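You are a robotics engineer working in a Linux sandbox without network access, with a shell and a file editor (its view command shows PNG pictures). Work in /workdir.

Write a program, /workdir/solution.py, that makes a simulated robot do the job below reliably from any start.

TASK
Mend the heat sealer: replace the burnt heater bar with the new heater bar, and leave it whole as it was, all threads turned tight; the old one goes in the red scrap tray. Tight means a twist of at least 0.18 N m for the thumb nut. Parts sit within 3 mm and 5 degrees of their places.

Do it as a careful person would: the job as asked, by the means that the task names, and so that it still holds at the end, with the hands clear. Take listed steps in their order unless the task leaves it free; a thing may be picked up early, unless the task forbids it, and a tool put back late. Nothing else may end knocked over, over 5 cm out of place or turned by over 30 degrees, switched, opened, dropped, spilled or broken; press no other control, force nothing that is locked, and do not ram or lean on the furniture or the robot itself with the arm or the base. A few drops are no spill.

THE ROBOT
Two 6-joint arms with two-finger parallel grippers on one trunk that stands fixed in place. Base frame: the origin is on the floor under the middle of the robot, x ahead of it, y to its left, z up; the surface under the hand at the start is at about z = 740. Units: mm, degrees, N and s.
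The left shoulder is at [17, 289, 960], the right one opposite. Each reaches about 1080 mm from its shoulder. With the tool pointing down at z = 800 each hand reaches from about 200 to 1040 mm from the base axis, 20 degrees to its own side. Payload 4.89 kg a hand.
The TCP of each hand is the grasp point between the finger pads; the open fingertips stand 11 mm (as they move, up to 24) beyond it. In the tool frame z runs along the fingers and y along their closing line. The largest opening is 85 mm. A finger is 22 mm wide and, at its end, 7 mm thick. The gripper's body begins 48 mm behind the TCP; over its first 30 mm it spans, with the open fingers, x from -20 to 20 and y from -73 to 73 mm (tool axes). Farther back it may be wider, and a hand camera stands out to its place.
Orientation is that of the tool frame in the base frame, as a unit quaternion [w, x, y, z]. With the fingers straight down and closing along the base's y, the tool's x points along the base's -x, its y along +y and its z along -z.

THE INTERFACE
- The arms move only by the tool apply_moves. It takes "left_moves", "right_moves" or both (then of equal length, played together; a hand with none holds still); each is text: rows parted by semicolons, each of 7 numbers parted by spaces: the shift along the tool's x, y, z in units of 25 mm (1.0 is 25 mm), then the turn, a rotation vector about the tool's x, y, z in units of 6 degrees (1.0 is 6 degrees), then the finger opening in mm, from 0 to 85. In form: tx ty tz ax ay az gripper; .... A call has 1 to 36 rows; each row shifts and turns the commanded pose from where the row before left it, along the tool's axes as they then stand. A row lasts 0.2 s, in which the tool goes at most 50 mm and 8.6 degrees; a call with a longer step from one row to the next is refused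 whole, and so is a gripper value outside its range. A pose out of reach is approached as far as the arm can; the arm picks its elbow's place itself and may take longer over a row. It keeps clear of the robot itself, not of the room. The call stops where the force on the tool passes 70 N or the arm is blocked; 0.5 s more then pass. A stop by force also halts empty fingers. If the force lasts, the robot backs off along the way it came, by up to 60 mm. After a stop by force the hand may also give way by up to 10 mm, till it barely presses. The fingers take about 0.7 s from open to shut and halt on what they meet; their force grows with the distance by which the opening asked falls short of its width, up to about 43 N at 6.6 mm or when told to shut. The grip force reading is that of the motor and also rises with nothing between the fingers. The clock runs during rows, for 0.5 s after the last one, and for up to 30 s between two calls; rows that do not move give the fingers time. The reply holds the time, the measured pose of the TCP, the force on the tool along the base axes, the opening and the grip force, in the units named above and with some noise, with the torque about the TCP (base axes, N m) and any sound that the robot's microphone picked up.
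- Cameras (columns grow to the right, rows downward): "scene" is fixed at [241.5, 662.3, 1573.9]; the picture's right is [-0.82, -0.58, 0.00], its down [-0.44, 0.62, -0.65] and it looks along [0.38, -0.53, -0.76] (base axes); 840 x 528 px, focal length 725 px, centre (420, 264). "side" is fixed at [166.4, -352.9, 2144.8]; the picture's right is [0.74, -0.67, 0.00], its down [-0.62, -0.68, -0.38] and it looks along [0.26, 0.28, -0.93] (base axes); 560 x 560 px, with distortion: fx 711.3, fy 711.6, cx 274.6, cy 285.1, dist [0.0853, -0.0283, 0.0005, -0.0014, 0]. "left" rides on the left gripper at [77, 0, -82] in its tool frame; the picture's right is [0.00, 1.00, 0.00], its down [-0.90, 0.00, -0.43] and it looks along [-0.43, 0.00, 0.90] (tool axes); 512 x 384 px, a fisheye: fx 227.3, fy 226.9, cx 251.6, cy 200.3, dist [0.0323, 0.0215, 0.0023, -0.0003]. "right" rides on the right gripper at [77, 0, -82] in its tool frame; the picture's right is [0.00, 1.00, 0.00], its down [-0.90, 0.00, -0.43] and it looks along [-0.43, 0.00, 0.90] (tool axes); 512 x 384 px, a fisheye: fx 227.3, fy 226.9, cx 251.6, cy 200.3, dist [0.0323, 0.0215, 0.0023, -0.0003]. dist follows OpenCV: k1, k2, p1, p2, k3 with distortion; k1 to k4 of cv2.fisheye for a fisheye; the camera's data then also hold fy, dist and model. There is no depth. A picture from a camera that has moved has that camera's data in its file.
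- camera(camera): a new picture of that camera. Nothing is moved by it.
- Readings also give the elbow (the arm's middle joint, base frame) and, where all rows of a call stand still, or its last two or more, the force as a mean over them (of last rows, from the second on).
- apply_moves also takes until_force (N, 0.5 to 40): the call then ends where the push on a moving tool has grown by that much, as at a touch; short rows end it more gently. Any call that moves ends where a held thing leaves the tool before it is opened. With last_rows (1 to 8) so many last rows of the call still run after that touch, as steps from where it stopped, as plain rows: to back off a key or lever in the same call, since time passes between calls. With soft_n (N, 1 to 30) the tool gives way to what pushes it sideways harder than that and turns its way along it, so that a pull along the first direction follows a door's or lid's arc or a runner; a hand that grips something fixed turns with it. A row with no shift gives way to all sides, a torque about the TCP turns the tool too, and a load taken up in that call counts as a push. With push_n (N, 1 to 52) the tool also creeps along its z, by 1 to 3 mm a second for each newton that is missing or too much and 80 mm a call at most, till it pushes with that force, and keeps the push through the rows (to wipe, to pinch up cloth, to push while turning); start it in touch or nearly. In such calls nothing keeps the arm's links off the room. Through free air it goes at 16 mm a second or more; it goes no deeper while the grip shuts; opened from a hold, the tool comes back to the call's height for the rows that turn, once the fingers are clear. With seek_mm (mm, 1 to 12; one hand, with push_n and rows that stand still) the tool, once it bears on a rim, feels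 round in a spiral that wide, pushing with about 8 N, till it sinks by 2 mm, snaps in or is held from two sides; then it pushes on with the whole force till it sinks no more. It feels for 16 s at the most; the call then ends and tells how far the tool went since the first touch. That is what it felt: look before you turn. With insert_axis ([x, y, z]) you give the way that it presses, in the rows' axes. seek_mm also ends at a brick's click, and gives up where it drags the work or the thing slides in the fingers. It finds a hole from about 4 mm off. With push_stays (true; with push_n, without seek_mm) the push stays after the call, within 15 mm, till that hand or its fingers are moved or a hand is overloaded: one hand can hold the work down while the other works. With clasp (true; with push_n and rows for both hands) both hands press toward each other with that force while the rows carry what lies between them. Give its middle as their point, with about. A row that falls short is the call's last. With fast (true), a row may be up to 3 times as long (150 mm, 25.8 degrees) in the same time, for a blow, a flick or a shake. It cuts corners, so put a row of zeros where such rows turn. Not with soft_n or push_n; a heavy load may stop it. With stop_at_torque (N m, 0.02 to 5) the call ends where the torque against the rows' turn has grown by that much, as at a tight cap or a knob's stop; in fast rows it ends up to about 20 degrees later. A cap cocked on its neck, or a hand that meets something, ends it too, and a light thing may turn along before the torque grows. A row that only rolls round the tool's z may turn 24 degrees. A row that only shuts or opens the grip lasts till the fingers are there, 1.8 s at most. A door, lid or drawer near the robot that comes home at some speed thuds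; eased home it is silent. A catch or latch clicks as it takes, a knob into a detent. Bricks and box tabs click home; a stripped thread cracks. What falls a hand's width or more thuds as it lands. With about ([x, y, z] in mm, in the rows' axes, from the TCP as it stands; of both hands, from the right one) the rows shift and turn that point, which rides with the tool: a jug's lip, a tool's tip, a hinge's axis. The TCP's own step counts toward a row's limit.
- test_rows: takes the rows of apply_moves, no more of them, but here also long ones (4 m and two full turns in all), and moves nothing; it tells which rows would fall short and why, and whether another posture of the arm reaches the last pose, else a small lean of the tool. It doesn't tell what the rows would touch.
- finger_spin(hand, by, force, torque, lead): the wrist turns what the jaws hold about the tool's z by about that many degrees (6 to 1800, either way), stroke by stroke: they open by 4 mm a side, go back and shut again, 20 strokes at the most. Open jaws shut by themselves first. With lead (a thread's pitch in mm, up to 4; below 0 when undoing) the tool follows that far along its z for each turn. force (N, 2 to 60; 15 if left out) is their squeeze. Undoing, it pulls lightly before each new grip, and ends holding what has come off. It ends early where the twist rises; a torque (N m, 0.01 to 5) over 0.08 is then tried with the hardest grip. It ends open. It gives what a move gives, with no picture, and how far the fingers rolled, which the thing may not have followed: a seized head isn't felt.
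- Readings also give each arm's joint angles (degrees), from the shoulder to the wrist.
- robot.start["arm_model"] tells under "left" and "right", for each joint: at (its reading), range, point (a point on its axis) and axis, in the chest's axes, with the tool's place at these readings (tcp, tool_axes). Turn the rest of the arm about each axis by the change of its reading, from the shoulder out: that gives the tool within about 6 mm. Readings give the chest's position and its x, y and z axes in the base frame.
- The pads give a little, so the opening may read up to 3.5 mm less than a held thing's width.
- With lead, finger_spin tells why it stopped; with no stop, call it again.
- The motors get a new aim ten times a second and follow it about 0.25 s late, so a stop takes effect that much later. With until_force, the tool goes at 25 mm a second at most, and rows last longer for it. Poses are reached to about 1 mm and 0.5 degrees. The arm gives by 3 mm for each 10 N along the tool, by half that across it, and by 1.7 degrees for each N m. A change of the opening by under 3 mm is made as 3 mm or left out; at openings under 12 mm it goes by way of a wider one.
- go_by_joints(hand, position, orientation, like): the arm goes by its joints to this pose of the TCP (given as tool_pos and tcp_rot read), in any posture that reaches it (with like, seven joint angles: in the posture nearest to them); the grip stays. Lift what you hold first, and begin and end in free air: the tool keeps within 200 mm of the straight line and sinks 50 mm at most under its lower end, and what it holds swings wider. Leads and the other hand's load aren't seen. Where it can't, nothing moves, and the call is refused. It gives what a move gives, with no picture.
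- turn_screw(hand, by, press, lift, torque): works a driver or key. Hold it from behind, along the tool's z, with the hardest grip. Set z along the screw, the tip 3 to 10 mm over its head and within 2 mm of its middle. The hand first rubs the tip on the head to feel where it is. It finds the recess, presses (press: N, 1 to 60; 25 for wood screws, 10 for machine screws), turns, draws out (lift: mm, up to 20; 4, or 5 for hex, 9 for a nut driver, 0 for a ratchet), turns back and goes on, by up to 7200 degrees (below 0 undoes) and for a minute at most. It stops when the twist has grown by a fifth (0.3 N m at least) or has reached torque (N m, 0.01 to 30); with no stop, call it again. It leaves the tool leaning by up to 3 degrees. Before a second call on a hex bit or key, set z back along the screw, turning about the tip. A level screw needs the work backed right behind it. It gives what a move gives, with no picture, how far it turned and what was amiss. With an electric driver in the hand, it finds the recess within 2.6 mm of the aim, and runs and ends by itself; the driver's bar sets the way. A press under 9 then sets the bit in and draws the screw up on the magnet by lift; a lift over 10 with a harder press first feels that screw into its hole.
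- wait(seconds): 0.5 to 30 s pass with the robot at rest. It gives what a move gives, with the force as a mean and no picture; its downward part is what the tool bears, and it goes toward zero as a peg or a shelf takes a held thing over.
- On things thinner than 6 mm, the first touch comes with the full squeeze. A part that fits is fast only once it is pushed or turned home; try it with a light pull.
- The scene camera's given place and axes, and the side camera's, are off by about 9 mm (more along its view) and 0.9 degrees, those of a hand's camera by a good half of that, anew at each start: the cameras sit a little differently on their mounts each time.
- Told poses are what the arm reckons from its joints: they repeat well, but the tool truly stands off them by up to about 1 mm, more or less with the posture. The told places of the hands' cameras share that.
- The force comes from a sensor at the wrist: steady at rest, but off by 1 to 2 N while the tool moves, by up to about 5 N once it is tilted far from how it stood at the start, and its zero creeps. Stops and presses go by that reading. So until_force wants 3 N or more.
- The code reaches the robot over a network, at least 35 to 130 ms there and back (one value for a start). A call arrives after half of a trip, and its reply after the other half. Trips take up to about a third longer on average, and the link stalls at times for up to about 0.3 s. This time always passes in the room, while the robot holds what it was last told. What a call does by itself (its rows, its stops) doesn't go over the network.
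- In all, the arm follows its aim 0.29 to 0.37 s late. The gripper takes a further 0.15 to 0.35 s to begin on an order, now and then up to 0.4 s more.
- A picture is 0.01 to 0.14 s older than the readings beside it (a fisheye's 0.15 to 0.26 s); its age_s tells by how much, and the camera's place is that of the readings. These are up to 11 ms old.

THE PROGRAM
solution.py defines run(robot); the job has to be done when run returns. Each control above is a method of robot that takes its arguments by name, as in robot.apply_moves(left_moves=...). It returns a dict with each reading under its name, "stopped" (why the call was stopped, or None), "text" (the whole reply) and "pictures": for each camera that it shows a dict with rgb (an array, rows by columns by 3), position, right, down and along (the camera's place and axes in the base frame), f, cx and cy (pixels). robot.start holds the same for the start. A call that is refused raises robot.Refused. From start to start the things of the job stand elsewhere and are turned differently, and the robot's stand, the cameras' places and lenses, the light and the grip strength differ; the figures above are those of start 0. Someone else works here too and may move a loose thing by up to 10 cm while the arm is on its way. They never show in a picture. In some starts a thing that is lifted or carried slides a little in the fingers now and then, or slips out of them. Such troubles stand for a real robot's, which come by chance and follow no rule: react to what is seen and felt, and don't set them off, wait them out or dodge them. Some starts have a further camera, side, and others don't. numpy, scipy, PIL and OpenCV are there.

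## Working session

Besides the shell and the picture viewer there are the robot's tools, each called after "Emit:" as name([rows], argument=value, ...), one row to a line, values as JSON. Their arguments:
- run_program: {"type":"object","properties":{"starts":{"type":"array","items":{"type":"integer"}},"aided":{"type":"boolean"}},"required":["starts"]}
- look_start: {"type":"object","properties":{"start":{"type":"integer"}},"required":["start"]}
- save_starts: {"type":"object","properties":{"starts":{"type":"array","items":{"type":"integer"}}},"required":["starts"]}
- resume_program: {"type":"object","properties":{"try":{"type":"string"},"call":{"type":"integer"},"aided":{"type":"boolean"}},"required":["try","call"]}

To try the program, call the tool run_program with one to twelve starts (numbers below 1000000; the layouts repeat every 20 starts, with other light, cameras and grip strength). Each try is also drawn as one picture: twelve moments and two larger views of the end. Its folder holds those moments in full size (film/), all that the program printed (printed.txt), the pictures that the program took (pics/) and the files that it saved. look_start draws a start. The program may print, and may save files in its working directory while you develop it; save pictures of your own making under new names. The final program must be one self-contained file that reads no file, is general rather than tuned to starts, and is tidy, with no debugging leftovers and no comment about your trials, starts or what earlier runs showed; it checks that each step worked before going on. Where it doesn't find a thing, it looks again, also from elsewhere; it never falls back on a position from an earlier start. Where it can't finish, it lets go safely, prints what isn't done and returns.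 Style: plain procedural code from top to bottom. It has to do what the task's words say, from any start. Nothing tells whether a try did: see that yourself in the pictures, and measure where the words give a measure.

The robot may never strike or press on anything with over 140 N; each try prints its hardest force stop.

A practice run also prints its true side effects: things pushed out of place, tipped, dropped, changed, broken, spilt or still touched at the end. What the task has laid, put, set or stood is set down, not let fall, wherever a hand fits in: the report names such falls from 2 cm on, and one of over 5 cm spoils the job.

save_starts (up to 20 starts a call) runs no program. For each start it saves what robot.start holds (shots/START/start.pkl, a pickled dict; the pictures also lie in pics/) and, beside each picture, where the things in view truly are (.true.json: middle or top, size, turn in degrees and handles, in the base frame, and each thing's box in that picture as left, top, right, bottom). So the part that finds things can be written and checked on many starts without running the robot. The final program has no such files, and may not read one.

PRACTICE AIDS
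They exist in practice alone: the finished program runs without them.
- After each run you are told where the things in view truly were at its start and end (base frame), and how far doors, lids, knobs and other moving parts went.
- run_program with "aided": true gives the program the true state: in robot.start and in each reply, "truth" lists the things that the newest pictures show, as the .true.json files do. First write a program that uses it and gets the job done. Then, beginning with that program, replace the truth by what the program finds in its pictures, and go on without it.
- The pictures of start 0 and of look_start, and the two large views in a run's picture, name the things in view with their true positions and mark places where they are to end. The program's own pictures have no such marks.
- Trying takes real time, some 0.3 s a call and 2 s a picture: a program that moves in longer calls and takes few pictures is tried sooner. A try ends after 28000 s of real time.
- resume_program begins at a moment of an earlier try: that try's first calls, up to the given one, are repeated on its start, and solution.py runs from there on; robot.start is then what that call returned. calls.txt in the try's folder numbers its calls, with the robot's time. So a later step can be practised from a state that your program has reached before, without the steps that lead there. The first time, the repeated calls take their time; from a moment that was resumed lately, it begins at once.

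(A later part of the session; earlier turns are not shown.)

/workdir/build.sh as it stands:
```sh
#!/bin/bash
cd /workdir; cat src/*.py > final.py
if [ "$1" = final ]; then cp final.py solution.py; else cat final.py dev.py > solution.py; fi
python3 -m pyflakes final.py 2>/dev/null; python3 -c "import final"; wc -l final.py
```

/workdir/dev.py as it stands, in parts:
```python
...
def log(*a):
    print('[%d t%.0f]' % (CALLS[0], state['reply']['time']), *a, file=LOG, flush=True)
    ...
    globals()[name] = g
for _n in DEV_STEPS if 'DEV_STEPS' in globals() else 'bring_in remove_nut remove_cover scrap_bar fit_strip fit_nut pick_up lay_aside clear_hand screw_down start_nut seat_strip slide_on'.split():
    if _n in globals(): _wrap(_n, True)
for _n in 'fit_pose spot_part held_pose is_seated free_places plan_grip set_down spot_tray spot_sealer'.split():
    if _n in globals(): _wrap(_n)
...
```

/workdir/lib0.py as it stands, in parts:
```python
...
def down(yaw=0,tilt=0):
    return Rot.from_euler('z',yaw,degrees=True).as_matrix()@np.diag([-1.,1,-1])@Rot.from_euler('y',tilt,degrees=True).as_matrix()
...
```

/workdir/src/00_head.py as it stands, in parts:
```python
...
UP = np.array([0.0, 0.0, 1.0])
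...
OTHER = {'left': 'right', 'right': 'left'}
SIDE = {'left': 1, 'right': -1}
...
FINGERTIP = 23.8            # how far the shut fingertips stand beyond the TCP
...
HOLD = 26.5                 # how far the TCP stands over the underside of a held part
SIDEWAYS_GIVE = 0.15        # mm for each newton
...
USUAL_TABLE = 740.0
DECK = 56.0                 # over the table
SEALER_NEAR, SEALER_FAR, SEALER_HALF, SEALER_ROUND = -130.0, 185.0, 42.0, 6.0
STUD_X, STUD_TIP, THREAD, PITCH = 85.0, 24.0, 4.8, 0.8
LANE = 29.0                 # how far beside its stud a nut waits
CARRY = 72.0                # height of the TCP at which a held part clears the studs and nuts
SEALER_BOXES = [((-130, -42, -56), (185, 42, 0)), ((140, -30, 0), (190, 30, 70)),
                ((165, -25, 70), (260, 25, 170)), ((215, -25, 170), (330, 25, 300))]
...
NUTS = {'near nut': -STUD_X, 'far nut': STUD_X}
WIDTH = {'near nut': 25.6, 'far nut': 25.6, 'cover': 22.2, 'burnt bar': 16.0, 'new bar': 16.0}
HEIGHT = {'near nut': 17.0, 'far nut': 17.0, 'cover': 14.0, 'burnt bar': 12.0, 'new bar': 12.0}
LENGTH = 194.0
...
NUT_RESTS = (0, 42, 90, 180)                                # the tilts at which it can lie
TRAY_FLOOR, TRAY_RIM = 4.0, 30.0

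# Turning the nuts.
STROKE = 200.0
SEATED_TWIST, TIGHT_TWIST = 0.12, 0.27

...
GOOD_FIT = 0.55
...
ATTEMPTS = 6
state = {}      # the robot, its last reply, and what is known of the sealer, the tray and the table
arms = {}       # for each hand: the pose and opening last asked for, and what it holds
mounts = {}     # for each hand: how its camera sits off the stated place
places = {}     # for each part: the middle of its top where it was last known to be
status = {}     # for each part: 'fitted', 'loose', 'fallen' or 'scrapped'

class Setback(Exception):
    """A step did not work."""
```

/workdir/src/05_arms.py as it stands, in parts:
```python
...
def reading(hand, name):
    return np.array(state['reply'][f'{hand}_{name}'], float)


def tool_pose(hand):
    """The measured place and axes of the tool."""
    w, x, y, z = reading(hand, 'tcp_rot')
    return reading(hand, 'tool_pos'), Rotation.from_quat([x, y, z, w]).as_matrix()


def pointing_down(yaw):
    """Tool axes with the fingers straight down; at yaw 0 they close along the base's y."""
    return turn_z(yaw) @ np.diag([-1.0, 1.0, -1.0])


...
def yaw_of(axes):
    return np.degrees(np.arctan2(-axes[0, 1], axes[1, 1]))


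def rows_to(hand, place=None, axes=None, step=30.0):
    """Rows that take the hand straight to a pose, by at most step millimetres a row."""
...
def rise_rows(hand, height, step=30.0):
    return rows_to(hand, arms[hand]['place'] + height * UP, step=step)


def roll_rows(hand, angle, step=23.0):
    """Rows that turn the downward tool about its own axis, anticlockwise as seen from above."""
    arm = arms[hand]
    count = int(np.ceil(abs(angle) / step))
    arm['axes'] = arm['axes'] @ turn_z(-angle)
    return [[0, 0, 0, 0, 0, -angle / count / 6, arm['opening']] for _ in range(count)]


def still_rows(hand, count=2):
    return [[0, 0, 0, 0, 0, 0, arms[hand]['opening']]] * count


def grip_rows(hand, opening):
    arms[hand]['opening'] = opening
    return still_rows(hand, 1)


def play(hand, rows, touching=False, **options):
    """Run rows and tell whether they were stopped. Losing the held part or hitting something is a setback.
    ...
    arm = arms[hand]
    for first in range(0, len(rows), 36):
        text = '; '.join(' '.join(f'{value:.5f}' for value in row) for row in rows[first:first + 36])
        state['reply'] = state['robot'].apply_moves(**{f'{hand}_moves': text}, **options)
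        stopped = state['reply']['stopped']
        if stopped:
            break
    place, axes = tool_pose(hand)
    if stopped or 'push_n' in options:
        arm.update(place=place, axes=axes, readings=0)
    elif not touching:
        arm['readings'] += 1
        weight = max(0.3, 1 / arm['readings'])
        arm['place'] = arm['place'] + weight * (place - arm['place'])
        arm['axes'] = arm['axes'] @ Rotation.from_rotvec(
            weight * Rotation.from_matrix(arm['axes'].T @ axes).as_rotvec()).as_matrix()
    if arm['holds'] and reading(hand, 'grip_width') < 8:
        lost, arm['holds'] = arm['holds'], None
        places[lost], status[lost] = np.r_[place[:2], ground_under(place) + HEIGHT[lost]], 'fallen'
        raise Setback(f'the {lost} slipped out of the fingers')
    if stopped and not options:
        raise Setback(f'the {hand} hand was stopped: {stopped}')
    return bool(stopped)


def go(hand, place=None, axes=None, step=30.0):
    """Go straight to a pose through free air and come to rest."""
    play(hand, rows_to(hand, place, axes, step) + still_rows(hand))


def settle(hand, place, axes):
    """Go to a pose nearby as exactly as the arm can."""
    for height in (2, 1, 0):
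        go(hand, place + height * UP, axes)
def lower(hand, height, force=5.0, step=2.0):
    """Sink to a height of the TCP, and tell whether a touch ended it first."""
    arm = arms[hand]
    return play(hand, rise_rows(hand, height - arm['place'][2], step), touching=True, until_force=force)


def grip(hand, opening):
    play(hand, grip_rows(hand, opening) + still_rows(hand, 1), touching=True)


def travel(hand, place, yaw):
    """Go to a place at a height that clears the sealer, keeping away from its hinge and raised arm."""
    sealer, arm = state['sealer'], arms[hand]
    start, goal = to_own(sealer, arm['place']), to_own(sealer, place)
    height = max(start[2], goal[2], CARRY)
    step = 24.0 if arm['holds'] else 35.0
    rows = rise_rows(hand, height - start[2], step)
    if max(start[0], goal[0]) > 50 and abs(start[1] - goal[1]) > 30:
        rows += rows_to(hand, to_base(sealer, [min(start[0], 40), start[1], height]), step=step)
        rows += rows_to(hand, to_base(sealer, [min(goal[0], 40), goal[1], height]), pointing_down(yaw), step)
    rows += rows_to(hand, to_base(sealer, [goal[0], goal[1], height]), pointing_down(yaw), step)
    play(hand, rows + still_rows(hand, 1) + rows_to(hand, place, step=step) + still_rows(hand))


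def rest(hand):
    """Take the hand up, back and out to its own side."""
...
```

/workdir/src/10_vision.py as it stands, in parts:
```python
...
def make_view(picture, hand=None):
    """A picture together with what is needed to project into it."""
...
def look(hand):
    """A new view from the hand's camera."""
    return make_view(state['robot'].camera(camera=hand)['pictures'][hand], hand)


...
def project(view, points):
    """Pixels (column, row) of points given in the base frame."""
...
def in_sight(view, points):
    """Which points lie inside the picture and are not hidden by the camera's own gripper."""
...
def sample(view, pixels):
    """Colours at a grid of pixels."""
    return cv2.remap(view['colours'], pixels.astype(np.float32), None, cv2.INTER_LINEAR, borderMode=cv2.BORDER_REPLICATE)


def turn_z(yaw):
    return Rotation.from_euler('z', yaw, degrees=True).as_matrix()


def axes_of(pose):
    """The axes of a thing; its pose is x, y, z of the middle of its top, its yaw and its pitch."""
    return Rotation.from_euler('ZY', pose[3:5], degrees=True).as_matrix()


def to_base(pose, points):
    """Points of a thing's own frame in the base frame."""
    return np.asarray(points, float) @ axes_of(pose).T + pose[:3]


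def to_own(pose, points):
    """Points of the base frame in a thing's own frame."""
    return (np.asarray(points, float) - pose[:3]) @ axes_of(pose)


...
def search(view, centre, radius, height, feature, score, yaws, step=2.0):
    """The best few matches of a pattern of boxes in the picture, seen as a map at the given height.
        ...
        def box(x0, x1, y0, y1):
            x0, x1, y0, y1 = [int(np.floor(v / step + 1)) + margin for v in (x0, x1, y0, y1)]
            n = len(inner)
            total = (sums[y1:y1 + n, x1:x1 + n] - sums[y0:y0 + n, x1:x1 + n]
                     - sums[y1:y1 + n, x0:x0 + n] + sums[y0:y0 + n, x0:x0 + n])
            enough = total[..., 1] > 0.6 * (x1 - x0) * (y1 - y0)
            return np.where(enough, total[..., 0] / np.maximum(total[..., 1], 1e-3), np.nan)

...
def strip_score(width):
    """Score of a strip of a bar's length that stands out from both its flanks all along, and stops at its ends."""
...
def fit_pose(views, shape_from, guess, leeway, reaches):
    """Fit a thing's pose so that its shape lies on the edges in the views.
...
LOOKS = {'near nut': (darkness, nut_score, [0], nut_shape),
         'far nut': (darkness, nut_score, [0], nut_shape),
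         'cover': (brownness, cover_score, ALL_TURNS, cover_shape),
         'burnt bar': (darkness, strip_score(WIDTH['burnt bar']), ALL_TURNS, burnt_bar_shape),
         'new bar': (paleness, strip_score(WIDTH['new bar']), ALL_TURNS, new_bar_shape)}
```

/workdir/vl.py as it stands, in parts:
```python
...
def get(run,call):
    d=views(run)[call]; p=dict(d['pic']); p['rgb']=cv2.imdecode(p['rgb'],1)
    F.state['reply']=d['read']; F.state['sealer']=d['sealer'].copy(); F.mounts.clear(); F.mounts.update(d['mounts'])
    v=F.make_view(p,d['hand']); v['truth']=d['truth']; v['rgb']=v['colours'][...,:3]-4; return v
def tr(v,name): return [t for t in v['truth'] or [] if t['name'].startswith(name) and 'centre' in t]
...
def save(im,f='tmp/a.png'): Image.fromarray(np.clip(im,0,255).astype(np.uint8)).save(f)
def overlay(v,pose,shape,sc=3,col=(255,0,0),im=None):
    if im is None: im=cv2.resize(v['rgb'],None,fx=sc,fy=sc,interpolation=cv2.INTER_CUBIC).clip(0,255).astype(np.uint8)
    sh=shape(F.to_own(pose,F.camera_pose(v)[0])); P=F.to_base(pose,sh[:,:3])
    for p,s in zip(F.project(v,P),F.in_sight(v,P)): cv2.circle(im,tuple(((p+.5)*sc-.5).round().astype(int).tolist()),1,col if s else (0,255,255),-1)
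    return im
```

```bash
cd /workdir
python3 - <<'E'
import re
s=open('src/00_head.py').read()
s=s.replace("CARRY = 72.0 ","CARRY = 66.0 ").replace("STROKE = 200.0","STROKE = 180.0")
s=s.replace("SEATED_TWIST, TIGHT_TWIST = 0.12, 0.27","SEATED_TWIST, LEAST_TWIST, TIGHT_TWIST = 0.12, 0.22, 0.28")
s=s.replace("TRAY_FLOOR, TRAY_RIM = 4.0, 30.0","TRAY_SIZE, TRAY_FLOOR = np.array([250.0, 110.0, 30.0]), 4.0")
s=s.replace("places = {}     # for each part: the middle of its top where it was last known to be",
"places = {}     # for each part: the middle of its top where it was last known to be, in the sealer's frame\nseats = {}      # for each part: the middle of its top when it is fitted, in the sealer's frame")
s=s.replace("status = {}     # for each part: 'fitted', 'loose', 'fallen' or 'scrapped'","status = {}     # for each part: 'fitted', 'loose', 'laid aside', 'fallen' or 'scrapped'")
open('src/00_head.py','w').write(s)

s=open('src/05_arms.py').read()
s=s.replace("""    if stopped or 'push_n' in options:
        arm.update(place=place, axes=axes, readings=0)""","""    if stopped or 'push_n' in options or np.linalg.norm(place - arm['place']) > 15:
        arm.update(place=place, axes=axes, readings=0)""")
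s=s.replace("""        places[lost], status[lost] = np.r_[place[:2], ground_under(place) + HEIGHT[lost]], 'fallen'
""","""        note(lost, 'fallen', np.r_[place[:2], ground_under(place) + HEIGHT[lost]])
""")
s=s.replace('''    play(hand, rows_to(hand, place, axes, step) + still_rows(hand))


def settle''','''    play(hand, rows_to(hand, place, axes, step) + still_rows(hand))
    if np.linalg.norm(tool_pose(hand)[0] - place) > 15:
        raise Setback(f'the {hand} hand does not reach its place')


def settle''').replace("def go(hand, place=None, axes=None, step=30.0):","def go(hand, place, axes=None, step=30.0):")
s=s.replace("abs(start[1] - goal[1]) > 30:","abs(start[1] - goal[1]) > 45:")
open('src/05_arms.py','w').write(s)
E
cat > src/20_find.py <<'E'
# ---------------------------------------------------------------- finding the sealer and the tray

def table_height():
    return state['sealer'][2] - DECK


def in_tray(point, margin=0.0):
    return 'tray' in state and (np.abs(to_own(state['tray'], point)[:2]) < TRAY_SIZE[:2] / 2 + margin).all()


def ground_under(point):
    """The height of the deck, the tray's floor or the table under a point."""
    x, y, _ = to_own(state['sealer'], point)
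    if SEALER_NEAR < x < SEALER_FAR and abs(y) < SEALER_HALF:
        return state['sealer'][2]
    return table_height() + TRAY_FLOOR * in_tray(point)


def spot_sealer(view, centre, radius, step=2.0):
    """The score and rough pose of the sealer in a view."""
    matches = search(view, centre, radius, state['sealer'][2], blueness, sealer_score, range(-40, 41, 4), step)
    return matches[0] if matches else (0, None)


def first_guesses(pictures):
    """Places to look for the sealer: those that the first pictures suggest, then all along the table."""
    found = [spot_sealer(make_view(picture, name if name in SIDE else None), (520, 0), 400, 4.0)
             for name, picture in pictures.items()]
    found = sorted([each for each in found if each[0] > 0.4], key=lambda each: -each[0])
    return [pose for _, pose in found] + [np.array([480.0, y]) for y in (0, -200, 200)]


def find_sealer(hand, guesses):
    """Look down on each guessed place in turn, till the sealer is seen well."""
    for guess in guesses:
        for _ in range(3):
            lookout = [min(guess[0], 620) - 10, guess[1], table_height() + 290]
            place = arms[hand]['place']
            play(hand, rows_to(hand, [min(place[0], lookout[0]), place[1], max(place[2], lookout[2] - 80)])
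                 + rows_to(hand, lookout, pointing_down(0)) + still_rows(hand))
            view = look(hand)
            score, pose = spot_sealer(view, guess, 250)
            if score < 0.5:
                break
            fitted, share = fit_pose([view], sealer_shape, pose, [5, 5, 15, 2, 0], (12, 5, 2))
            if np.linalg.norm(pose[:2] - guess[:2]) < 45 and share > GOOD_FIT:
                state['sealer'][[0, 1, 3]] = fitted[[0, 1, 3]]
                return
            guess = pose
    raise Setback('the sealer was not found')


def calibration_views(hand):
    """Views of the sealer from several sides, each with the camera over its middle line."""
    views = []
    for x, height, yaw in [(-70, 104, 0), (-40, 94, 80), (-40, 94, -80), (-85, 72, 0)]:
        yaw += state['sealer'][3]
        go(hand, to_base(state['sealer'], [x, 0, height]) + turn_z(yaw) @ [77, 0, 0], pointing_down(yaw))
        views.append(look(hand))
    return views


def fit_mount(hand, views):
    """Fit the camera's seat on its mount and the sealer's pose together."""
    pose, share = fit_pose(views, sealer_shape, np.r_[state['sealer'], np.zeros(6)],
                           [8, 8, 0, 3, 0, 5, 5, 8, 0.7, 0.7, 0.7], (20, 10, 4, 2))
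    if share < 0.7:
        raise Setback('the views of the sealer do not agree')
    state['sealer'] = pose


def feel_nut(hand, nut):
    """Touch the top of a nut on its stud, and tell how much higher it is than when screwed down."""
    expected = seat_of(nut)[:3] + FINGERTIP * UP
    travel(hand, expected + 22 * UP, state['sealer'][3])
    grip(hand, 0)
    felt = lower(hand, expected[2] - 22, force=4, step=1.0)
    excess = tool_pose(hand)[0][2] - expected[2]
    play(hand, rows_to(hand, expected + 30 * UP) + grip_rows(hand, 40))
    if not felt:
        raise Setback(f'the {nut} was not felt')
    return excess


def bring_in(hand, guesses):
    """Bring the hand over the sealer, in place of the other one, and calibrate its camera on it.

    While the near nut is still on, a touch on it gives the height of the deck.
    """
    rest(OTHER[hand])
    if hand not in state['calibrated']:
        mounts.pop(hand, None)
    find_sealer(hand, guesses)
    if hand not in state['calibrated']:
        views = calibration_views(hand)
        fit_mount(hand, views)
        if not state['calibrated']:
            state['sealer'][2] += feel_nut(hand, 'near nut')
            fit_mount(hand, views)
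        state['calibrated'].append(hand)


def hover(hand):
    """Stand over the middle of the sealer and measure its pose anew. Returns the view."""
    for height in (CARRY, CARRY, CARRY + 100, CARRY, CARRY):
        travel(hand, to_base(state['sealer'], [-8, 0, height]), state['sealer'][3])
        view = look(hand)
        pose, share = fit_pose([view], sealer_shape, state['sealer'], [5, 5, 0, 2, 0], (12, 5, 2))
        if share < GOOD_FIT:
            score, rough = spot_sealer(view, state['sealer'], 150)
            if score > 0.5:
                pose, share = fit_pose([view], sealer_shape, rough, [5, 5, 0, 2, 0], (12, 5, 2))
        if share > GOOD_FIT:
            moved = np.abs(pose - state['sealer']).max()
            state['sealer'] = pose
            if moved < 5 and height == CARRY:
                return view
    raise Setback('the sealer was not seen')


def lookouts(hand):
    """Places high over the table from which all the ground round the sealer is seen."""
    spots = [(20, 200), (20, 0), (20, -170), (130, 250), (-90, 300), (-110, 80), (-110, -130), (40, 400)]
    return [to_base(state['sealer'], [x, SIDE[hand] * y, 220]) for x, y in spots]


def spot_tray(view):
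    """Note the pose of the tray, and tell whether the view shows it."""
    matches = search(view, view['tool_place'], 250, table_height() + TRAY_SIZE[2] / 2, redness, tray_score,
                     range(-90, 90, 4), 3.0)
    if not matches or matches[0][0] < 0.6:
        return False
    state['tray'] = matches[0][1]
    return True


def find_tray(hand):
    """Look for the scrap tray from one lookout after another."""
    for place in lookouts(hand):
        travel(hand, place, state['sealer'][3])
        if spot_tray(look(hand)):
            return
    raise Setback('the scrap tray was not found')


# ---------------------------------------------------------------- finding the parts

def note(part, condition, top):
    """Keep in mind how and where a part lies."""
    status[part], places[part] = condition, to_own(state['sealer'], top[:3])


def place_of(part):
    return to_base(state['sealer'], places[part])


def seat_of(part):
    """The pose that a part has when it is fitted."""
    return np.r_[to_base(state['sealer'], seats[part]), state['sealer'][3:]]


def is_another(part, pose):
    """Whether a pose is where another part of that kind is known to lie."""
    return any(np.linalg.norm(place_of(other)[:2] - pose[:2]) < 18 for other in places
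               if other != part and (other in NUTS) == (part in NUTS) and status[other] != 'fallen')


def spot_part(view, part, centre, radius):
    """The pose of a part that lies upright on the table or the deck in a view, or None."""
    feature, score, yaws, shape = LOOKS[part]
    leeway = [5, 5, 0, 0 if part in NUTS else 3, 0]
    best, best_share = None, GOOD_FIT
    for ground in (table_height(), state['sealer'][2]):
        for _, rough in search(view, centre, radius, ground + HEIGHT[part], feature, score, yaws, 2.0 if radius < 150 else 3.0):
            if abs(ground_under(rough[:3]) - ground) < 20 and not is_another(part, rough):
                rough[2] = ground_under(rough[:3]) + HEIGHT[part]
                pose, share = fit_pose([view], shape, rough, leeway, (6, 3, 2))
                if share > best_share:
                    best, best_share = pose, share
    return best


def vantage(place):
    """A place from which the camera sees the ground round a place well, clear of the sealer's raised arm."""
    x, y, _ = to_own(state['sealer'], place)
    return to_base(state['sealer'], [min(x, 130 if abs(y) > 150 else 40), y, 130])


def find_part(hand, part):
    """The pose of a loose part: look where it was last, then from one lookout after another."""
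    grip(hand, 85)
    stops = [(vantage(place_of(part)), 140)] if part in places else []
    for place, radius in stops + [(place, 280) for place in lookouts(hand)]:
        travel(hand, place, state['sealer'][3])
        pose = spot_part(look(hand), part, place, radius)
        if pose is not None:
            note(part, 'loose', pose)
            return pose
    raise Setback(f'the {part} was not found')


def is_seated(hand, part):
    """Whether a bar or the cover is seen on its seat."""
    grip(hand, 45)
    view = hover(hand)
    pose, share = fit_pose([view], LOOKS[part][3], seat_of(part), [3, 3, 4, 1, 2], (8, 4, 2))
    if share < GOOD_FIT or np.abs(pose - seat_of(part)).max() > 3:
        return False
    note(part, 'fitted', seat_of(part))
    return True


def held_pose(view, part):
    """The pose of a bar or the cover between the fingers."""
    yaw = yaw_of(view['tool_axes'])
    best, nominal = (None, 0), view['tool_place'] + (HEIGHT[part] - HOLD) * UP
    for slide, pitch in [(0, 0), (6, 0), (-6, 0), (0, 8), (0, -8), (13, 0), (-13, 0), (0, 16), (0, -16)]:
        guess = np.r_[nominal + turn_z(yaw) @ [slide, 0, 0], yaw, pitch]
        best = max(best, fit_pose([view], LOOKS[part][3], guess, [4, 2, 4, 1, 4], (9, 4, 2, 2)), key=lambda fit: fit[1])
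        if best[1] > 0.8:
            break
    if best[1] < GOOD_FIT:
        raise Setback(f'the {part} does not sit well in the fingers')
    return best[0]


def find_free_places(hand):
    """Note places on bare table beside the sealer with room for a bar and the fingers, the handiest first."""
    sealer, step = state['sealer'], 4.0
    grip(hand, 85)
    travel(hand, lookouts(hand)[0], sealer[3])
    view = look(hand)
    own = np.stack(np.broadcast_arrays(np.arange(-220, 260, step)[:, None],
                                       SIDE[hand] * np.arange(60, 520, step)[None], -DECK), -1)
    grid = to_base(sealer, own)
    seen = in_sight(view, grid)
    tones = cv2.GaussianBlur(np.log(sample(view, project(view, grid))), (0, 0), 0.8)
    hues = tones[..., :2] - tones[..., 1:]
    odd = np.abs(hues - np.median(hues[seen], 0)).max(-1) > 0.09
    edgy = cv2.morphologyEx(tones[..., 1], cv2.MORPH_GRADIENT, np.ones((3, 3))) > 0.35
    clutter = cv2.morphologyEx((odd | edgy).astype(np.uint8), cv2.MORPH_OPEN, np.ones((2, 2)))
    bare = np.pad(seen & (clutter == 0), 1).astype(np.uint8)
    room = step * cv2.distanceTransform(bare, cv2.DIST_L2, 5)[1:-1, 1:-1]
    room = cv2.erode(room, np.ones((int((LENGTH - 50) / step), 1)))
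    cost = np.linalg.norm(own[..., :2] - [0, SIDE[hand] * 130], axis=-1) + 15 * np.maximum(60 - room, 0)
    cost[room < 35] = np.inf
    state['free'] = []
    while len(state['free']) < 3 and np.isfinite(cost.min()):
        state['free'].append(grid[np.unravel_index(np.argmin(cost), cost.shape)])
        cost[np.linalg.norm(grid - state['free'][-1], axis=-1) < 60] = np.inf
    if not state['free']:
        raise Setback('there is no free place on the table')


E
cat > src/30_handle.py <<'E'
# ---------------------------------------------------------------- picking up and setting down

def box_points(low, high):
    """Points that fill a box."""
    ticks = [np.linspace(a, b, int((b - a) / 7) + 2) for a, b in zip(low, high)]
    return np.stack(np.meshgrid(*ticks), -1).reshape(-1, 3)


def obstacles(part):
    """Points in all that the gripper must keep clear of when it takes a part."""
    boxes = SEALER_BOXES + [((x - 3, -3, 0), (x + 3, 3, STUD_TIP)) for x in NUTS.values()]
    for other in places:
        if other != part and (status[other] == 'fitted' or other in NUTS and status[other] != 'fallen'):
            half = np.array([WIDTH[other] if other in NUTS else LENGTH, WIDTH[other], 0]) / 2
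            boxes.append((places[other] - half - HEIGHT[other] * UP, places[other] + half))
    points = [to_base(state['sealer'], box_points(*box)) for box in boxes]
    if 'tray' in state:
        tray = box_points(-TRAY_SIZE / 2, TRAY_SIZE / 2)
        points.append(to_base(state['tray'], tray[(np.abs(tray[:, :2]) > TRAY_SIZE[:2] / 2 - 3).any(1)]))
    return np.vstack(points)


def clearance(points, place, yaw, opening):
    """The least distance from the downward gripper and its camera to the points, with the TCP at a place."""
    half = opening / 2
    sections = [(11, half + 8, -20), (13, half + 13, 5), (16, half + 24, 15), (18, half + 34, 24),
                (20, max(63, half + 32), 55), (50, 63, 85)]
    x, y, z = ((points - place) @ turn_z(yaw)).T
    gaps = [np.max([np.abs(x) - across, np.abs(y) - along, bottom - z], 0) for across, along, bottom in sections]
    return np.min(gaps + [np.max([np.abs(x + 78) - 24, np.abs(y) - 20, 60 - z], 0)])


def plan_grip(part, pose):
    """The place and yaw of the TCP for a grip on the middle of a part, and the room that it leaves."""
    ahead, place = state['sealer'][3], to_base(pose, [0, 0, HOLD - HEIGHT[part]])
    turn = (pose[3] - ahead + 90) % 180 - 90
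    turns = range(90, -91, -15) if part in NUTS else [each for each in (turn, turn - 180, turn + 180) if abs(each) < 120]
    points = obstacles(part)
    points = points[np.linalg.norm(points[:, :2] - place[:2], axis=1) < 120]
    rooms = [min(clearance(points, place, ahead + each, WIDTH[part] + 10), 3) if len(points) else 3 for each in turns]
    return place, ahead + turns[np.argmax(rooms)], max(rooms)


def take_hold(hand, part):
    """Shut the fingers and check that the part is between them."""
    grip(hand, 0)
    if abs(reading(hand, 'grip_width') - WIDTH[part]) > 2.5:
        status[part] = 'fallen'
        grip(hand, WIDTH[part] + 10)
        raise Setback(f'the fingers did not close on the {part}')
    arms[hand]['holds'] = part


def let_go(hand, condition):
    """Open the fingers a little and draw them up from the part."""
    part, arms[hand]['holds'] = arms[hand]['holds'], None
    grip(hand, WIDTH[part] + 9)
    note(part, condition, tool_pose(hand)[0] + (HEIGHT[part] - HOLD) * UP)
    go(hand, arms[hand]['place'] + 35 * UP)


def reach_round(hand, part, place, yaw):
    """Sink the opened fingers round a part, with the TCP ending at a place."""
    play(hand, grip_rows(hand, WIDTH[part] + 10) + rows_to(hand, place + 28 * UP, pointing_down(yaw)) + still_rows(hand))
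    go(hand, place + 24 * UP, pointing_down(yaw))
    if lower(hand, place[2], force=6, step=3.0):
        blocked = arms[hand]['place'][2] > place[2] + 3
        go(hand, arms[hand]['place'] + (30 if blocked else 2) * UP)
        if blocked:
            raise Setback(f'the fingers met something on their way to the {part}')


def drag_clear(hand, part, pose):
    """Press on a part that lies too near the sealer, and drag it away from there."""
    own = to_own(state['sealer'], pose[:3])
    nearest = np.clip(own * [1, 1, 0], [SEALER_NEAR, -SEALER_HALF, 0], [SEALER_FAR, SEALER_HALF, 0])
    gap = np.linalg.norm((own - nearest)[:2])
    if not 0 < gap < 60:
        raise Setback(f'there is no room to take the {part}')
    away = axes_of(state['sealer']) @ ((own - nearest) * [1, 1, 0] / gap)
    start = pose[:3] + max(19 - gap, 0) * away + FINGERTIP * UP
    grip(hand, 0)
    travel(hand, start + 25 * UP, np.degrees(np.arctan2(away[1], away[0])) % 360 - 180)
    if lower(hand, start[2] - 8, force=4):
        play(hand, still_rows(hand, 4) + rows_to(hand, arms[hand]['place'] + (65 - gap) * away, step=5.0), push_n=7)
    go(hand, arms[hand]['place'] + 30 * UP)
    note(part, 'loose', pose[:3] + (65 - gap) * away)


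def pick_up(hand, part):
    """Take a loose part by its middle, after a close look at it."""
    pose = np.r_[place_of(part), state['sealer'][3:]] if status[part] == 'laid aside' else find_part(hand, part)
    for _ in range(6):
        place, yaw, room = plan_grip(part, pose)
        grip(hand, 45)
        travel(hand, place + (65 if room > 0 else 110) * UP, yaw)
        seen = spot_part(look(hand), part, pose, 120)
        if seen is None:
            pose = find_part(hand, part)
            continue
        moved = np.linalg.norm(seen[:2] - pose[:2])
        if part not in NUTS or status[part] != 'laid aside' or moved > 2.5:
            pose = seen
        note(part, 'loose', pose)
        place, turned, room = plan_grip(part, pose)
        if room < 1:
            drag_clear(hand, part, pose)
            pose = find_part(hand, part)
        elif moved < 8 and abs(turned - yaw) < 16:
            reach_round(hand, part, place, turned)
            take_hold(hand, part)
            return
    raise Setback(f'the {part} was not reached')


def set_down(hand, place, yaw):
    """Lower the held part till it rests, and tell how much higher than the given place that is."""
    travel(hand, place + (HOLD + 30) * UP, yaw)
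    if not lower(hand, place[2] + HOLD + 7, force=6, step=4.0):
        lower(hand, place[2] + HOLD - 5, force=5, step=1.5)
    return tool_pose(hand)[0][2] - HOLD - place[2]


def lay_aside(hand):
    """Set a held nut on the deck beside its stud, or another part on a free place of the table."""
    part, ahead = arms[hand]['holds'], state['sealer'][3]
    if part in NUTS:
        spots = [to_base(state['sealer'], [NUTS[part] * share, LANE, 0]) for share in (1, 0.65)]
    else:
        spots = state['free']
    for place in spots:
        if set_down(hand, place, ahead + 90 * (part in NUTS)) < 9:
            break
    let_go(hand, 'laid aside')


E
cat > src/40_steps.py <<'E'
# ---------------------------------------------------------------- the nuts

def recentre(hand, centre):
    """Shift the middle of the strokes by what the sideways force at the end of a stroke tells."""
    force = reading(hand, 'wrist_force') @ axes_of(state['sealer'])
    return centre + axes_of(state['sealer']) @ np.clip(SIDEWAYS_GIVE * force * [0.6, 0.3, 0], -0.7, 0.7)


def regrip(hand, nut, centre, yaw):
    """Let go of a nut on its stud, roll back and take it again. Returns the force and twist read while open."""
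    arms[hand]['holds'] = None
    play(hand, rows_to(hand, centre) + grip_rows(hand, 35)
         + roll_rows(hand, yaw - yaw_of(arms[hand]['axes'])) + still_rows(hand, 1))
    play(hand, rows_to(hand, centre, pointing_down(yaw)) + still_rows(hand, 3))
    zeros = reading(hand, 'wrist_force')[2], reading(hand, 'torque')[2]
    take_hold(hand, nut)
    return zeros


def unscrew(hand, nut):
    """Turn a nut off its stud and lift it clear."""
    grip(hand, 35)
    hover(hand)
    start, centre = state['sealer'][3] - STROKE / 2, place_of(nut) + (HOLD - HEIGHT[nut] + 0.5) * UP
    rise = PITCH * STROKE / 360
    travel(hand, centre + 28 * UP, start)
    reach_round(hand, nut, centre, start)
    for _ in range(30):
        zero, _ = regrip(hand, nut, centre, start)
        play(hand, roll_rows(hand, STROKE) + rise_rows(hand, rise) + still_rows(hand, 3), touching=True)
        centre = recentre(hand, centre) + rise * UP * (places[nut][2] < seats[nut][2] + THREAD)
        note(nut, 'fitted', centre + (HEIGHT[nut] - HOLD - 0.5) * UP)
        play(hand, rise_rows(hand, 2.5) + still_rows(hand, 3), touching=True)
        if zero - reading(hand, 'wrist_force')[2] < 2.5 and not play(hand, rise_rows(hand, 12, 1.5), until_force=4):
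            status[nut], seats[nut][:2] = 'loose', places[nut][:2]
            return
    raise Setback(f'the {nut} does not come off')


def circle_rows(hand, radius):
    """Rows that take the hand once round a small level circle about its place."""
    middle, rows = arms[hand]['place'], []
    for angle in np.linspace(0, 2 * np.pi, 11):
        rows += rows_to(hand, middle + radius * np.array([np.cos(angle), np.sin(angle), 0]))
    return rows + rows_to(hand, middle)


def rub(hand, goal, axes, radius):
    """Rub a part that is caught on the tip of a stud round a small circle, under a light push."""
    caught = tool_pose(hand)[0][2]
    go(hand, np.r_[goal[:2], caught + 2], axes)
    play(hand, rows_to(hand, [*goal[:2], caught - 1.5], axes, 1.0) + circle_rows(hand, radius), touching=True)


def is_on_stud(hand):
    """Whether the stud is in the held nut's bore: lifted a little, the nut is then stopped on both sides."""
    middle = arms[hand]['place'] + 1.5 * UP
    for way in (1, -1):
        play(hand, rows_to(hand, middle) + still_rows(hand), touching=True)
        stopped = play(hand, rows_to(hand, middle + axes_of(state['sealer']) @ [4 * way, 0, 0], step=0.5),
                       touching=True, until_force=4)
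        if not stopped:
            break
    play(hand, rows_to(hand, middle) + still_rows(hand), touching=True)
    return stopped


def start_nut(hand, nut):
    """Put the held nut over its stud, down to the start of the thread. Returns the place of the TCP there."""
    goal, yaw = seat_of(nut)[:3] + (THREAD + HOLD - HEIGHT[nut]) * UP, state['sealer'][3] + STROKE / 2
    travel(hand, goal + 16 * UP, yaw)
    settle(hand, goal + 11 * UP, pointing_down(yaw))
    for radius in (0, 0.8, 1.5, 2.2, 3.0):
        if radius:
            lower(hand, goal[2] - 4, force=4, step=0.7)
            rub(hand, goal, pointing_down(yaw), radius)
        lower(hand, goal[2] - 4, force=4, step=0.7)
        centre = tool_pose(hand)[0]
        if centre[2] < goal[2] + 4.5 and is_on_stud(hand):
            note(nut, 'fitted', centre + (HEIGHT[nut] - HOLD) * UP)
            return centre
    go(hand, goal + 16 * UP)
    raise Setback(f'the {nut} does not go onto its stud')


def tighten(hand, zero):
    """Turn the held nut on in small steps, and tell whether its twist rose far enough within a stroke."""
    twists = []
    for _ in range(int(STROKE / 6)):
        play(hand, roll_rows(hand, -6) + still_rows(hand, 3), touching=True)
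        twists.append(reading(hand, 'torque')[2] - zero)
        if np.sum(twists[-3:]) / 3 > TIGHT_TWIST:
            return True
    return np.mean(twists[-10:]) > LEAST_TWIST


def screw_down(hand, nut, centre):
    """Turn a started nut down its stud and tighten it."""
    start, lowest = state['sealer'][3] + STROKE / 2, seat_of(nut)[2] + HOLD - HEIGHT[nut] + 0.5
    play(hand, rows_to(hand, centre) + still_rows(hand), touching=True)
    for _ in range(30):
        seated = play(hand, roll_rows(hand, -STROKE, 15.0) + still_rows(hand), touching=True, stop_at_torque=SEATED_TWIST)
        if not seated:
            centre = recentre(hand, centre)
            centre[2] = max(centre[2] - PITCH * STROKE / 360, lowest)
        note(nut, 'fitted', centre + (HEIGHT[nut] - HOLD) * UP)
        _, zero = regrip(hand, nut, centre, start)
        if seated:
            if tighten(hand, zero):
                let_go(hand, 'fitted')
                return
            regrip(hand, nut, centre, start)
    raise Setback(f'the {nut} does not come down on the cover')


# ---------------------------------------------------------------- the bars and the cover

def lift_off(hand, part):
    """Take a bar or the cover by its middle and draw it up off the studs."""
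    grip(hand, WIDTH[part] + 10)
    hover(hand)
    reach_round(hand, part, to_base(state['sealer'], [0, 0, HOLD]), state['sealer'][3])
    take_hold(hand, part)
    if play(hand, rise_rows(hand, STUD_TIP + 6, 3.0), until_force=12):
        lower(hand, state['sealer'][2] + HOLD)
        raise Setback(f'the {part} sticks on the studs')
    status[part] = 'loose'


def seat_strip(hand, part):
    """Put the held bar or cover over both studs, down on its seat. Where it is caught, rub it in."""
    for _ in range(4):
        pose = held_pose(hover(hand), part)
        place, axes = tool_pose(hand)
        if abs(pose[4]) > 12 or np.abs(to_own(pose, place) - [0, 0, HOLD - HEIGHT[part]]).max() > 12:
            raise Setback(f'the {part} has slid too far in the fingers')
        goal, axes = to_base(seat_of(part), to_own(pose, place)), axes_of(seat_of(part)) @ axes_of(pose).T @ axes
        settle(hand, goal + (STUD_TIP + 4) * UP, axes)
        for radius in (0, 0.7, 0.7, 1.2):
            if radius:
                rub(hand, goal, axes, radius)
            lower(hand, goal[2] - 3, force=4, step=0.7)
            if tool_pose(hand)[0][2] < goal[2] + 2.5:
                let_go(hand, 'loose')
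                return
        go(hand, goal + (STUD_TIP + 10) * UP)
    raise Setback(f'the {part} does not go onto the studs')


# ---------------------------------------------------------------- the job

def fetch(hand, part):
    """Take a part from wherever it is."""
    if status[part] == 'fallen' and part not in NUTS:
        is_seated(hand, part)
    if status[part] != 'fitted':
        pick_up(hand, part)
    elif part in NUTS:
        unscrew(hand, part)
    else:
        lift_off(hand, part)


def take_off(hand, part):
    if part not in NUTS:
        find_free_places(hand)
    fetch(hand, part)
    lay_aside(hand)


def scrap(hand, part):
    find_tray(hand)
    fetch(hand, part)
    for _ in range(4):
        expected = state['tray']
        travel(hand, np.r_[expected[:2], state['sealer'][2] + CARRY + 30], state['sealer'][3])
        if not spot_tray(look(hand)):
            find_tray(hand)
        if np.linalg.norm(state['tray'][:2] - expected[:2]) < 15:
            break
    if abs(set_down(hand, np.r_[state['tray'][:2], table_height() + TRAY_FLOOR], state['tray'][3])) > 12:
        raise Setback(f'the {part} did not reach the floor of the tray')
    let_go(hand, 'laid aside')
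    if not in_tray(find_part(hand, part)[:3], -5):
        raise Setback(f'the {part} is not in the tray')
    status[part] = 'scrapped'


def fit_strip(hand, part):
    if status[part] == 'fallen' and is_seated(hand, part):
        return
    find_free_places(hand)
    pick_up(hand, part)
    seat_strip(hand, part)
    if not is_seated(hand, part):
        status[part] = 'fallen'
        raise Setback(f'the {part} is not on its seat')


def fit_nut(hand, nut):
    grip(hand, 35)
    hover(hand)
    fetch(hand, nut)
    screw_down(hand, nut, start_nut(hand, nut))
    if abs(feel_nut(hand, nut)) > 2:
        raise Setback(f'the {nut} is not down on the cover')


def clear_hand(hand):
    """Free the hand of what it holds: leave a fitted part where it is, and lay another aside."""
    part = arms[hand]['holds']
    if part and status[part] == 'fitted':
        let_go(hand, 'fitted')
    elif part:
        lay_aside(hand)


def persist(hand, step, *arguments):
    """Do a step, beginning it anew after each setback."""
    for _ in range(ATTEMPTS):
        try:
            clear_hand(hand)
            return step(hand, *arguments)
        except Setback as setback:
            print(f'Setback: {setback}.')
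    raise Setback(f'{ATTEMPTS} attempts failed')


def begin(robot):
    """Set down what is known before the first look."""
    for record in (state, arms, mounts, places, seats, status):
        record.clear()
    state.update(robot=robot, reply=robot.start, calibrated=[], sealer=np.array([0, 0, USUAL_TABLE + DECK, 0, 0]))
    for hand in SIDE:
        place, axes = tool_pose(hand)
        arms[hand] = {'place': place, 'axes': axes, 'opening': 85, 'readings': 0, 'holds': None}
    for part in HEIGHT:
        seats[part] = np.array([NUTS.get(part, 0), 0, HEIGHT[part] + HEIGHT['cover'] * (part in NUTS)])
        places[part], status[part] = seats[part].copy(), 'fitted'
    del places['new bar']
    status['new bar'] = 'loose'


def run(robot):
    begin(robot)
    worker, helper = 'right', 'left'
    try:
        persist(worker, bring_in, first_guesses(robot.start['pictures']))
        persist(worker, find_part, 'new bar')
        for part in ('near nut', 'far nut', 'cover'):
            persist(worker, take_off, part)
        persist(helper, bring_in, [state['sealer']])
        persist(helper, scrap, 'burnt bar')
        persist(worker, bring_in, [state['sealer']])
        for part in ('new bar', 'cover'):
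            persist(worker, fit_strip, part)
        for nut in ('near nut', 'far nut'):
            persist(worker, fit_nut, nut)
        print('The sealer is mended.')
    except (Setback, robot.Refused) as trouble:
        print(f'Not finished: {trouble}. The parts are left so: {status}.')
    for hand in SIDE:
        try:
            persist(hand, rest)
        except (Setback, robot.Refused) as trouble:
            print(f'The {hand} hand is not back at rest: {trouble}.')
E
python3 - <<'E'
s=open('/workdir/dev.py').read()
s=s.replace("'bring_in remove_nut remove_cover scrap_bar fit_strip fit_nut pick_up lay_aside clear_hand screw_down start_nut seat_strip slide_on'","'bring_in take_off scrap fit_strip fit_nut pick_up find_part drag_clear lay_aside screw_down start_nut seat_strip rub tighten rescue turn_over tip_nut'")
s=s.replace("'fit_pose spot_part held_pose is_seated free_places plan_grip set_down spot_tray spot_sealer'","'fit_pose spot_part held_pose is_seated plan_grip set_down spot_tray spot_sealer is_on_stud feel_nut note'")
open('/workdir/dev.py','w').write(s)
E
./build.sh
```

```text
1219 final.py
```

```bash
cd /workdir; cat > t14.py <<'E'
from vl import *
import glob,sys,time
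names={'new bar':'new hea','burnt bar':'burnt','cover':'jaw cov','near nut':'thumb'}
runs=sorted(glob.glob('runs/014_*')+glob.glob('runs/013_*'))
S=[];R={k:[] for k in names}
for r in runs:
    run=r[5:]
    for c,d in views(run).items():
        if not d['mounts'].get(d['hand']) is not None or not d['truth']: continue
        V=get(run,c); F.places.clear(); F.state.pop('tray',None)
        own=F.to_own(F.state['sealer'],V['tool_place'])
        if np.abs(own-[0,0,72]).max()<3:
            p,s=F.fit_pose([V],F.sealer_shape,F.state['sealer'],[5,5,0,2,0],(12,5,2)); S.append(s)
            if s<.8: print(run,c,'sealer',s)
        elif V['opening']>40 and c>25:
            for part,n in names.items():
                T=[t for t in tr(V,n) if t['tilt']<3 and t['centre'][2]<760 and np.linalg.norm(np.array(t['centre'][:2])-V['tool_place'][:2])<130]
                if not T: continue
                p=F.spot_part(V,part,V['tool_place'],140)
                if p is None: print(run,c,part,'none',own.round(),T[0]['centre']); continue
                e=min((p[:2]-t['centre'][:2] for t in tr(V,n)),key=np.linalg.norm)
                R[part].append([own[2],*e])
                if np.linalg.norm(e)>4: print(run,c,part,'err',e,own.round())
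print(np.percentile(S,[0,5,50]),len(S))
for k,v in R.items():
    v=np.array(v)
    if len(v):
        for m in (v[:,0]<100,v[:,0]>=100): print(k,m.sum(),v[m,1:].mean(0),v[m,1:].std(0))
E
time python3 t14.py 2>&1 | grep -v Warn | tail -40
```

```text
013_start12 306 cover none [ -90. -299.  219.] [581.0, -257.0, 747.0]
013_start12 319 new bar none [ 19.  -0. 220.] [668.0, 41.0, 746.0]
013_start12 321 new bar none [ 20. 170. 220.] [668.0, 41.0, 746.0]
013_start12 321 burnt bar none [ 20. 170. 220.] [595.0, 210.0, 750.0]
013_start12 325 cover none [ -90. -300.  221.] [581.0, -257.0, 747.0]
013_start12 350 cover none [ -19. -289.   36.] [581.0, -257.0, 747.0]
013_start12 380 cover none [ -89. -300.  220.] [581.0, -257.0, 747.0]
013_start12 397 burnt bar none [ 21. 171. 220.] [595.0, 210.0, 750.0]
013_start12 401 cover none [ -89. -300.  220.] [581.0, -257.0, 747.0]
013_start12 418 burnt bar none [ 19. 170. 220.] [595.0, 210.0, 750.0]
013_start12 422 cover none [ -90. -299.  220.] [581.0, -257.0, 747.0]
013_start12 439 burnt bar none [ 20. 170. 221.] [595.0, 210.0, 750.0]
013_start12 443 cover none [ -90. -300.  221.] [581.0, -257.0, 747.0]
013_start12 464 cover none [ -90. -299.  221.] [581.0, -257.0, 747.0]
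013_start12 481 burnt bar none [ 20. 170. 220.] [595.0, 210.0, 750.0]
013_start12 485 cover none [ -89. -301.  220.] [581.0, -257.0, 747.0]
014_start2 211 cover none [  71. -161.   36.] [491.0, -271.0, 747.0]
014_start3 262 near nut none [ -75. -283.   36.] [451.0, -308.0, 748.0]
014_start3 316 near nut none [   1. -287.   36.] [451.0, -308.0, 748.0]
014_start4 280 near nut none [ 103. -195.   35.] [585.0, -166.0, 748.0]
014_start4 368 cover none [ 19.  -0. 220.] [540.0, -104.0, 747.0]
014_start4 370 burnt bar none [ 20. 171. 219.] [545.0, 211.0, 750.0]
014_start4 376 cover none [-110.  -80.  220.] [540.0, -104.0, 747.0]
014_start5 211 near nut none [ -12. -137.   35.] [575.0, -192.0, 748.0]
014_start5 236 near nut none [   1. -272.   35.] [575.0, -192.0, 748.0]
014_start5 276 near nut none [   1. -271.   35.] [575.0, -192.0, 748.0]
014_start5 320 near nut none [  -2. -272.   36.] [575.0, -192.0, 748.0]
014_start6 211 cover none [  23. -154.   36.] [465.0, -190.0, 747.0]
014_start6 236 near nut none [ -65. -240.   35.] [477.0, -110.0, 748.0]
014_start8 211 cover none [ -53. -194.   36.] [543.0, -272.0, 747.0]
014_start9 236 near nut none [   0. -316.   35.] [453.0, -184.0, 748.0]
[1. 1. 1.] 157
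new bar 14 [-0.09 -0.05] [0.62 0.72]
new bar 35 [-0.06 -0.3 ] [0.62 0.82]
burnt bar 0 [nan nan] [nan nan]
burnt bar 11 [ 0.2  -2.03] [0.43 0.86]
cover 39 [0.31 0.16] [0.55 0.71]
cover 127 [ 0.03 -0.1 ] [0.68 0.7 ]
near nut 27 [-0.21  0.06] [0.37 0.75]
near nut 165 [-0.29 -0.24] [0.64 0.76]
real	2m49.433s
user	2m46.256s
sys	0m13.562s
```

```bash
cd /workdir; cat > t15.py <<'E'
from vl import *
ims=[]
for run,c in (('013_start12',321),('014_start4',370)):
    V=get(run,c); F.places.clear(); F.spot_tray(V); print(F.state['tray'])
    t=tr(V,'burnt')[0]; print(t)
    print(F.search(V,V['tool_place'],140,756,F.darkness,F.strip_score(16),F.ALL_TURNS))
    p,s=F.fit_pose([V],F.burnt_bar_shape,[*t['centre'][:2],756,t['yaw']+90,0],[5,5,0,3,0],(6,3,2)); print(p,s)
    ims.append(overlay(V,p,F.burnt_bar_shape,2)[150:650,200:900])
save(np.hstack(ims))
E
python3 t15.py
```

```text
Traceback (most recent call last):
  File "/workdir/t15.py", line 4, in <module>
    V=get(run,c); F.places.clear(); F.spot_tray(V); print(F.state['tray'])
                                                          ~~~~~~~^^^^^^^^
KeyError: 'tray'
```

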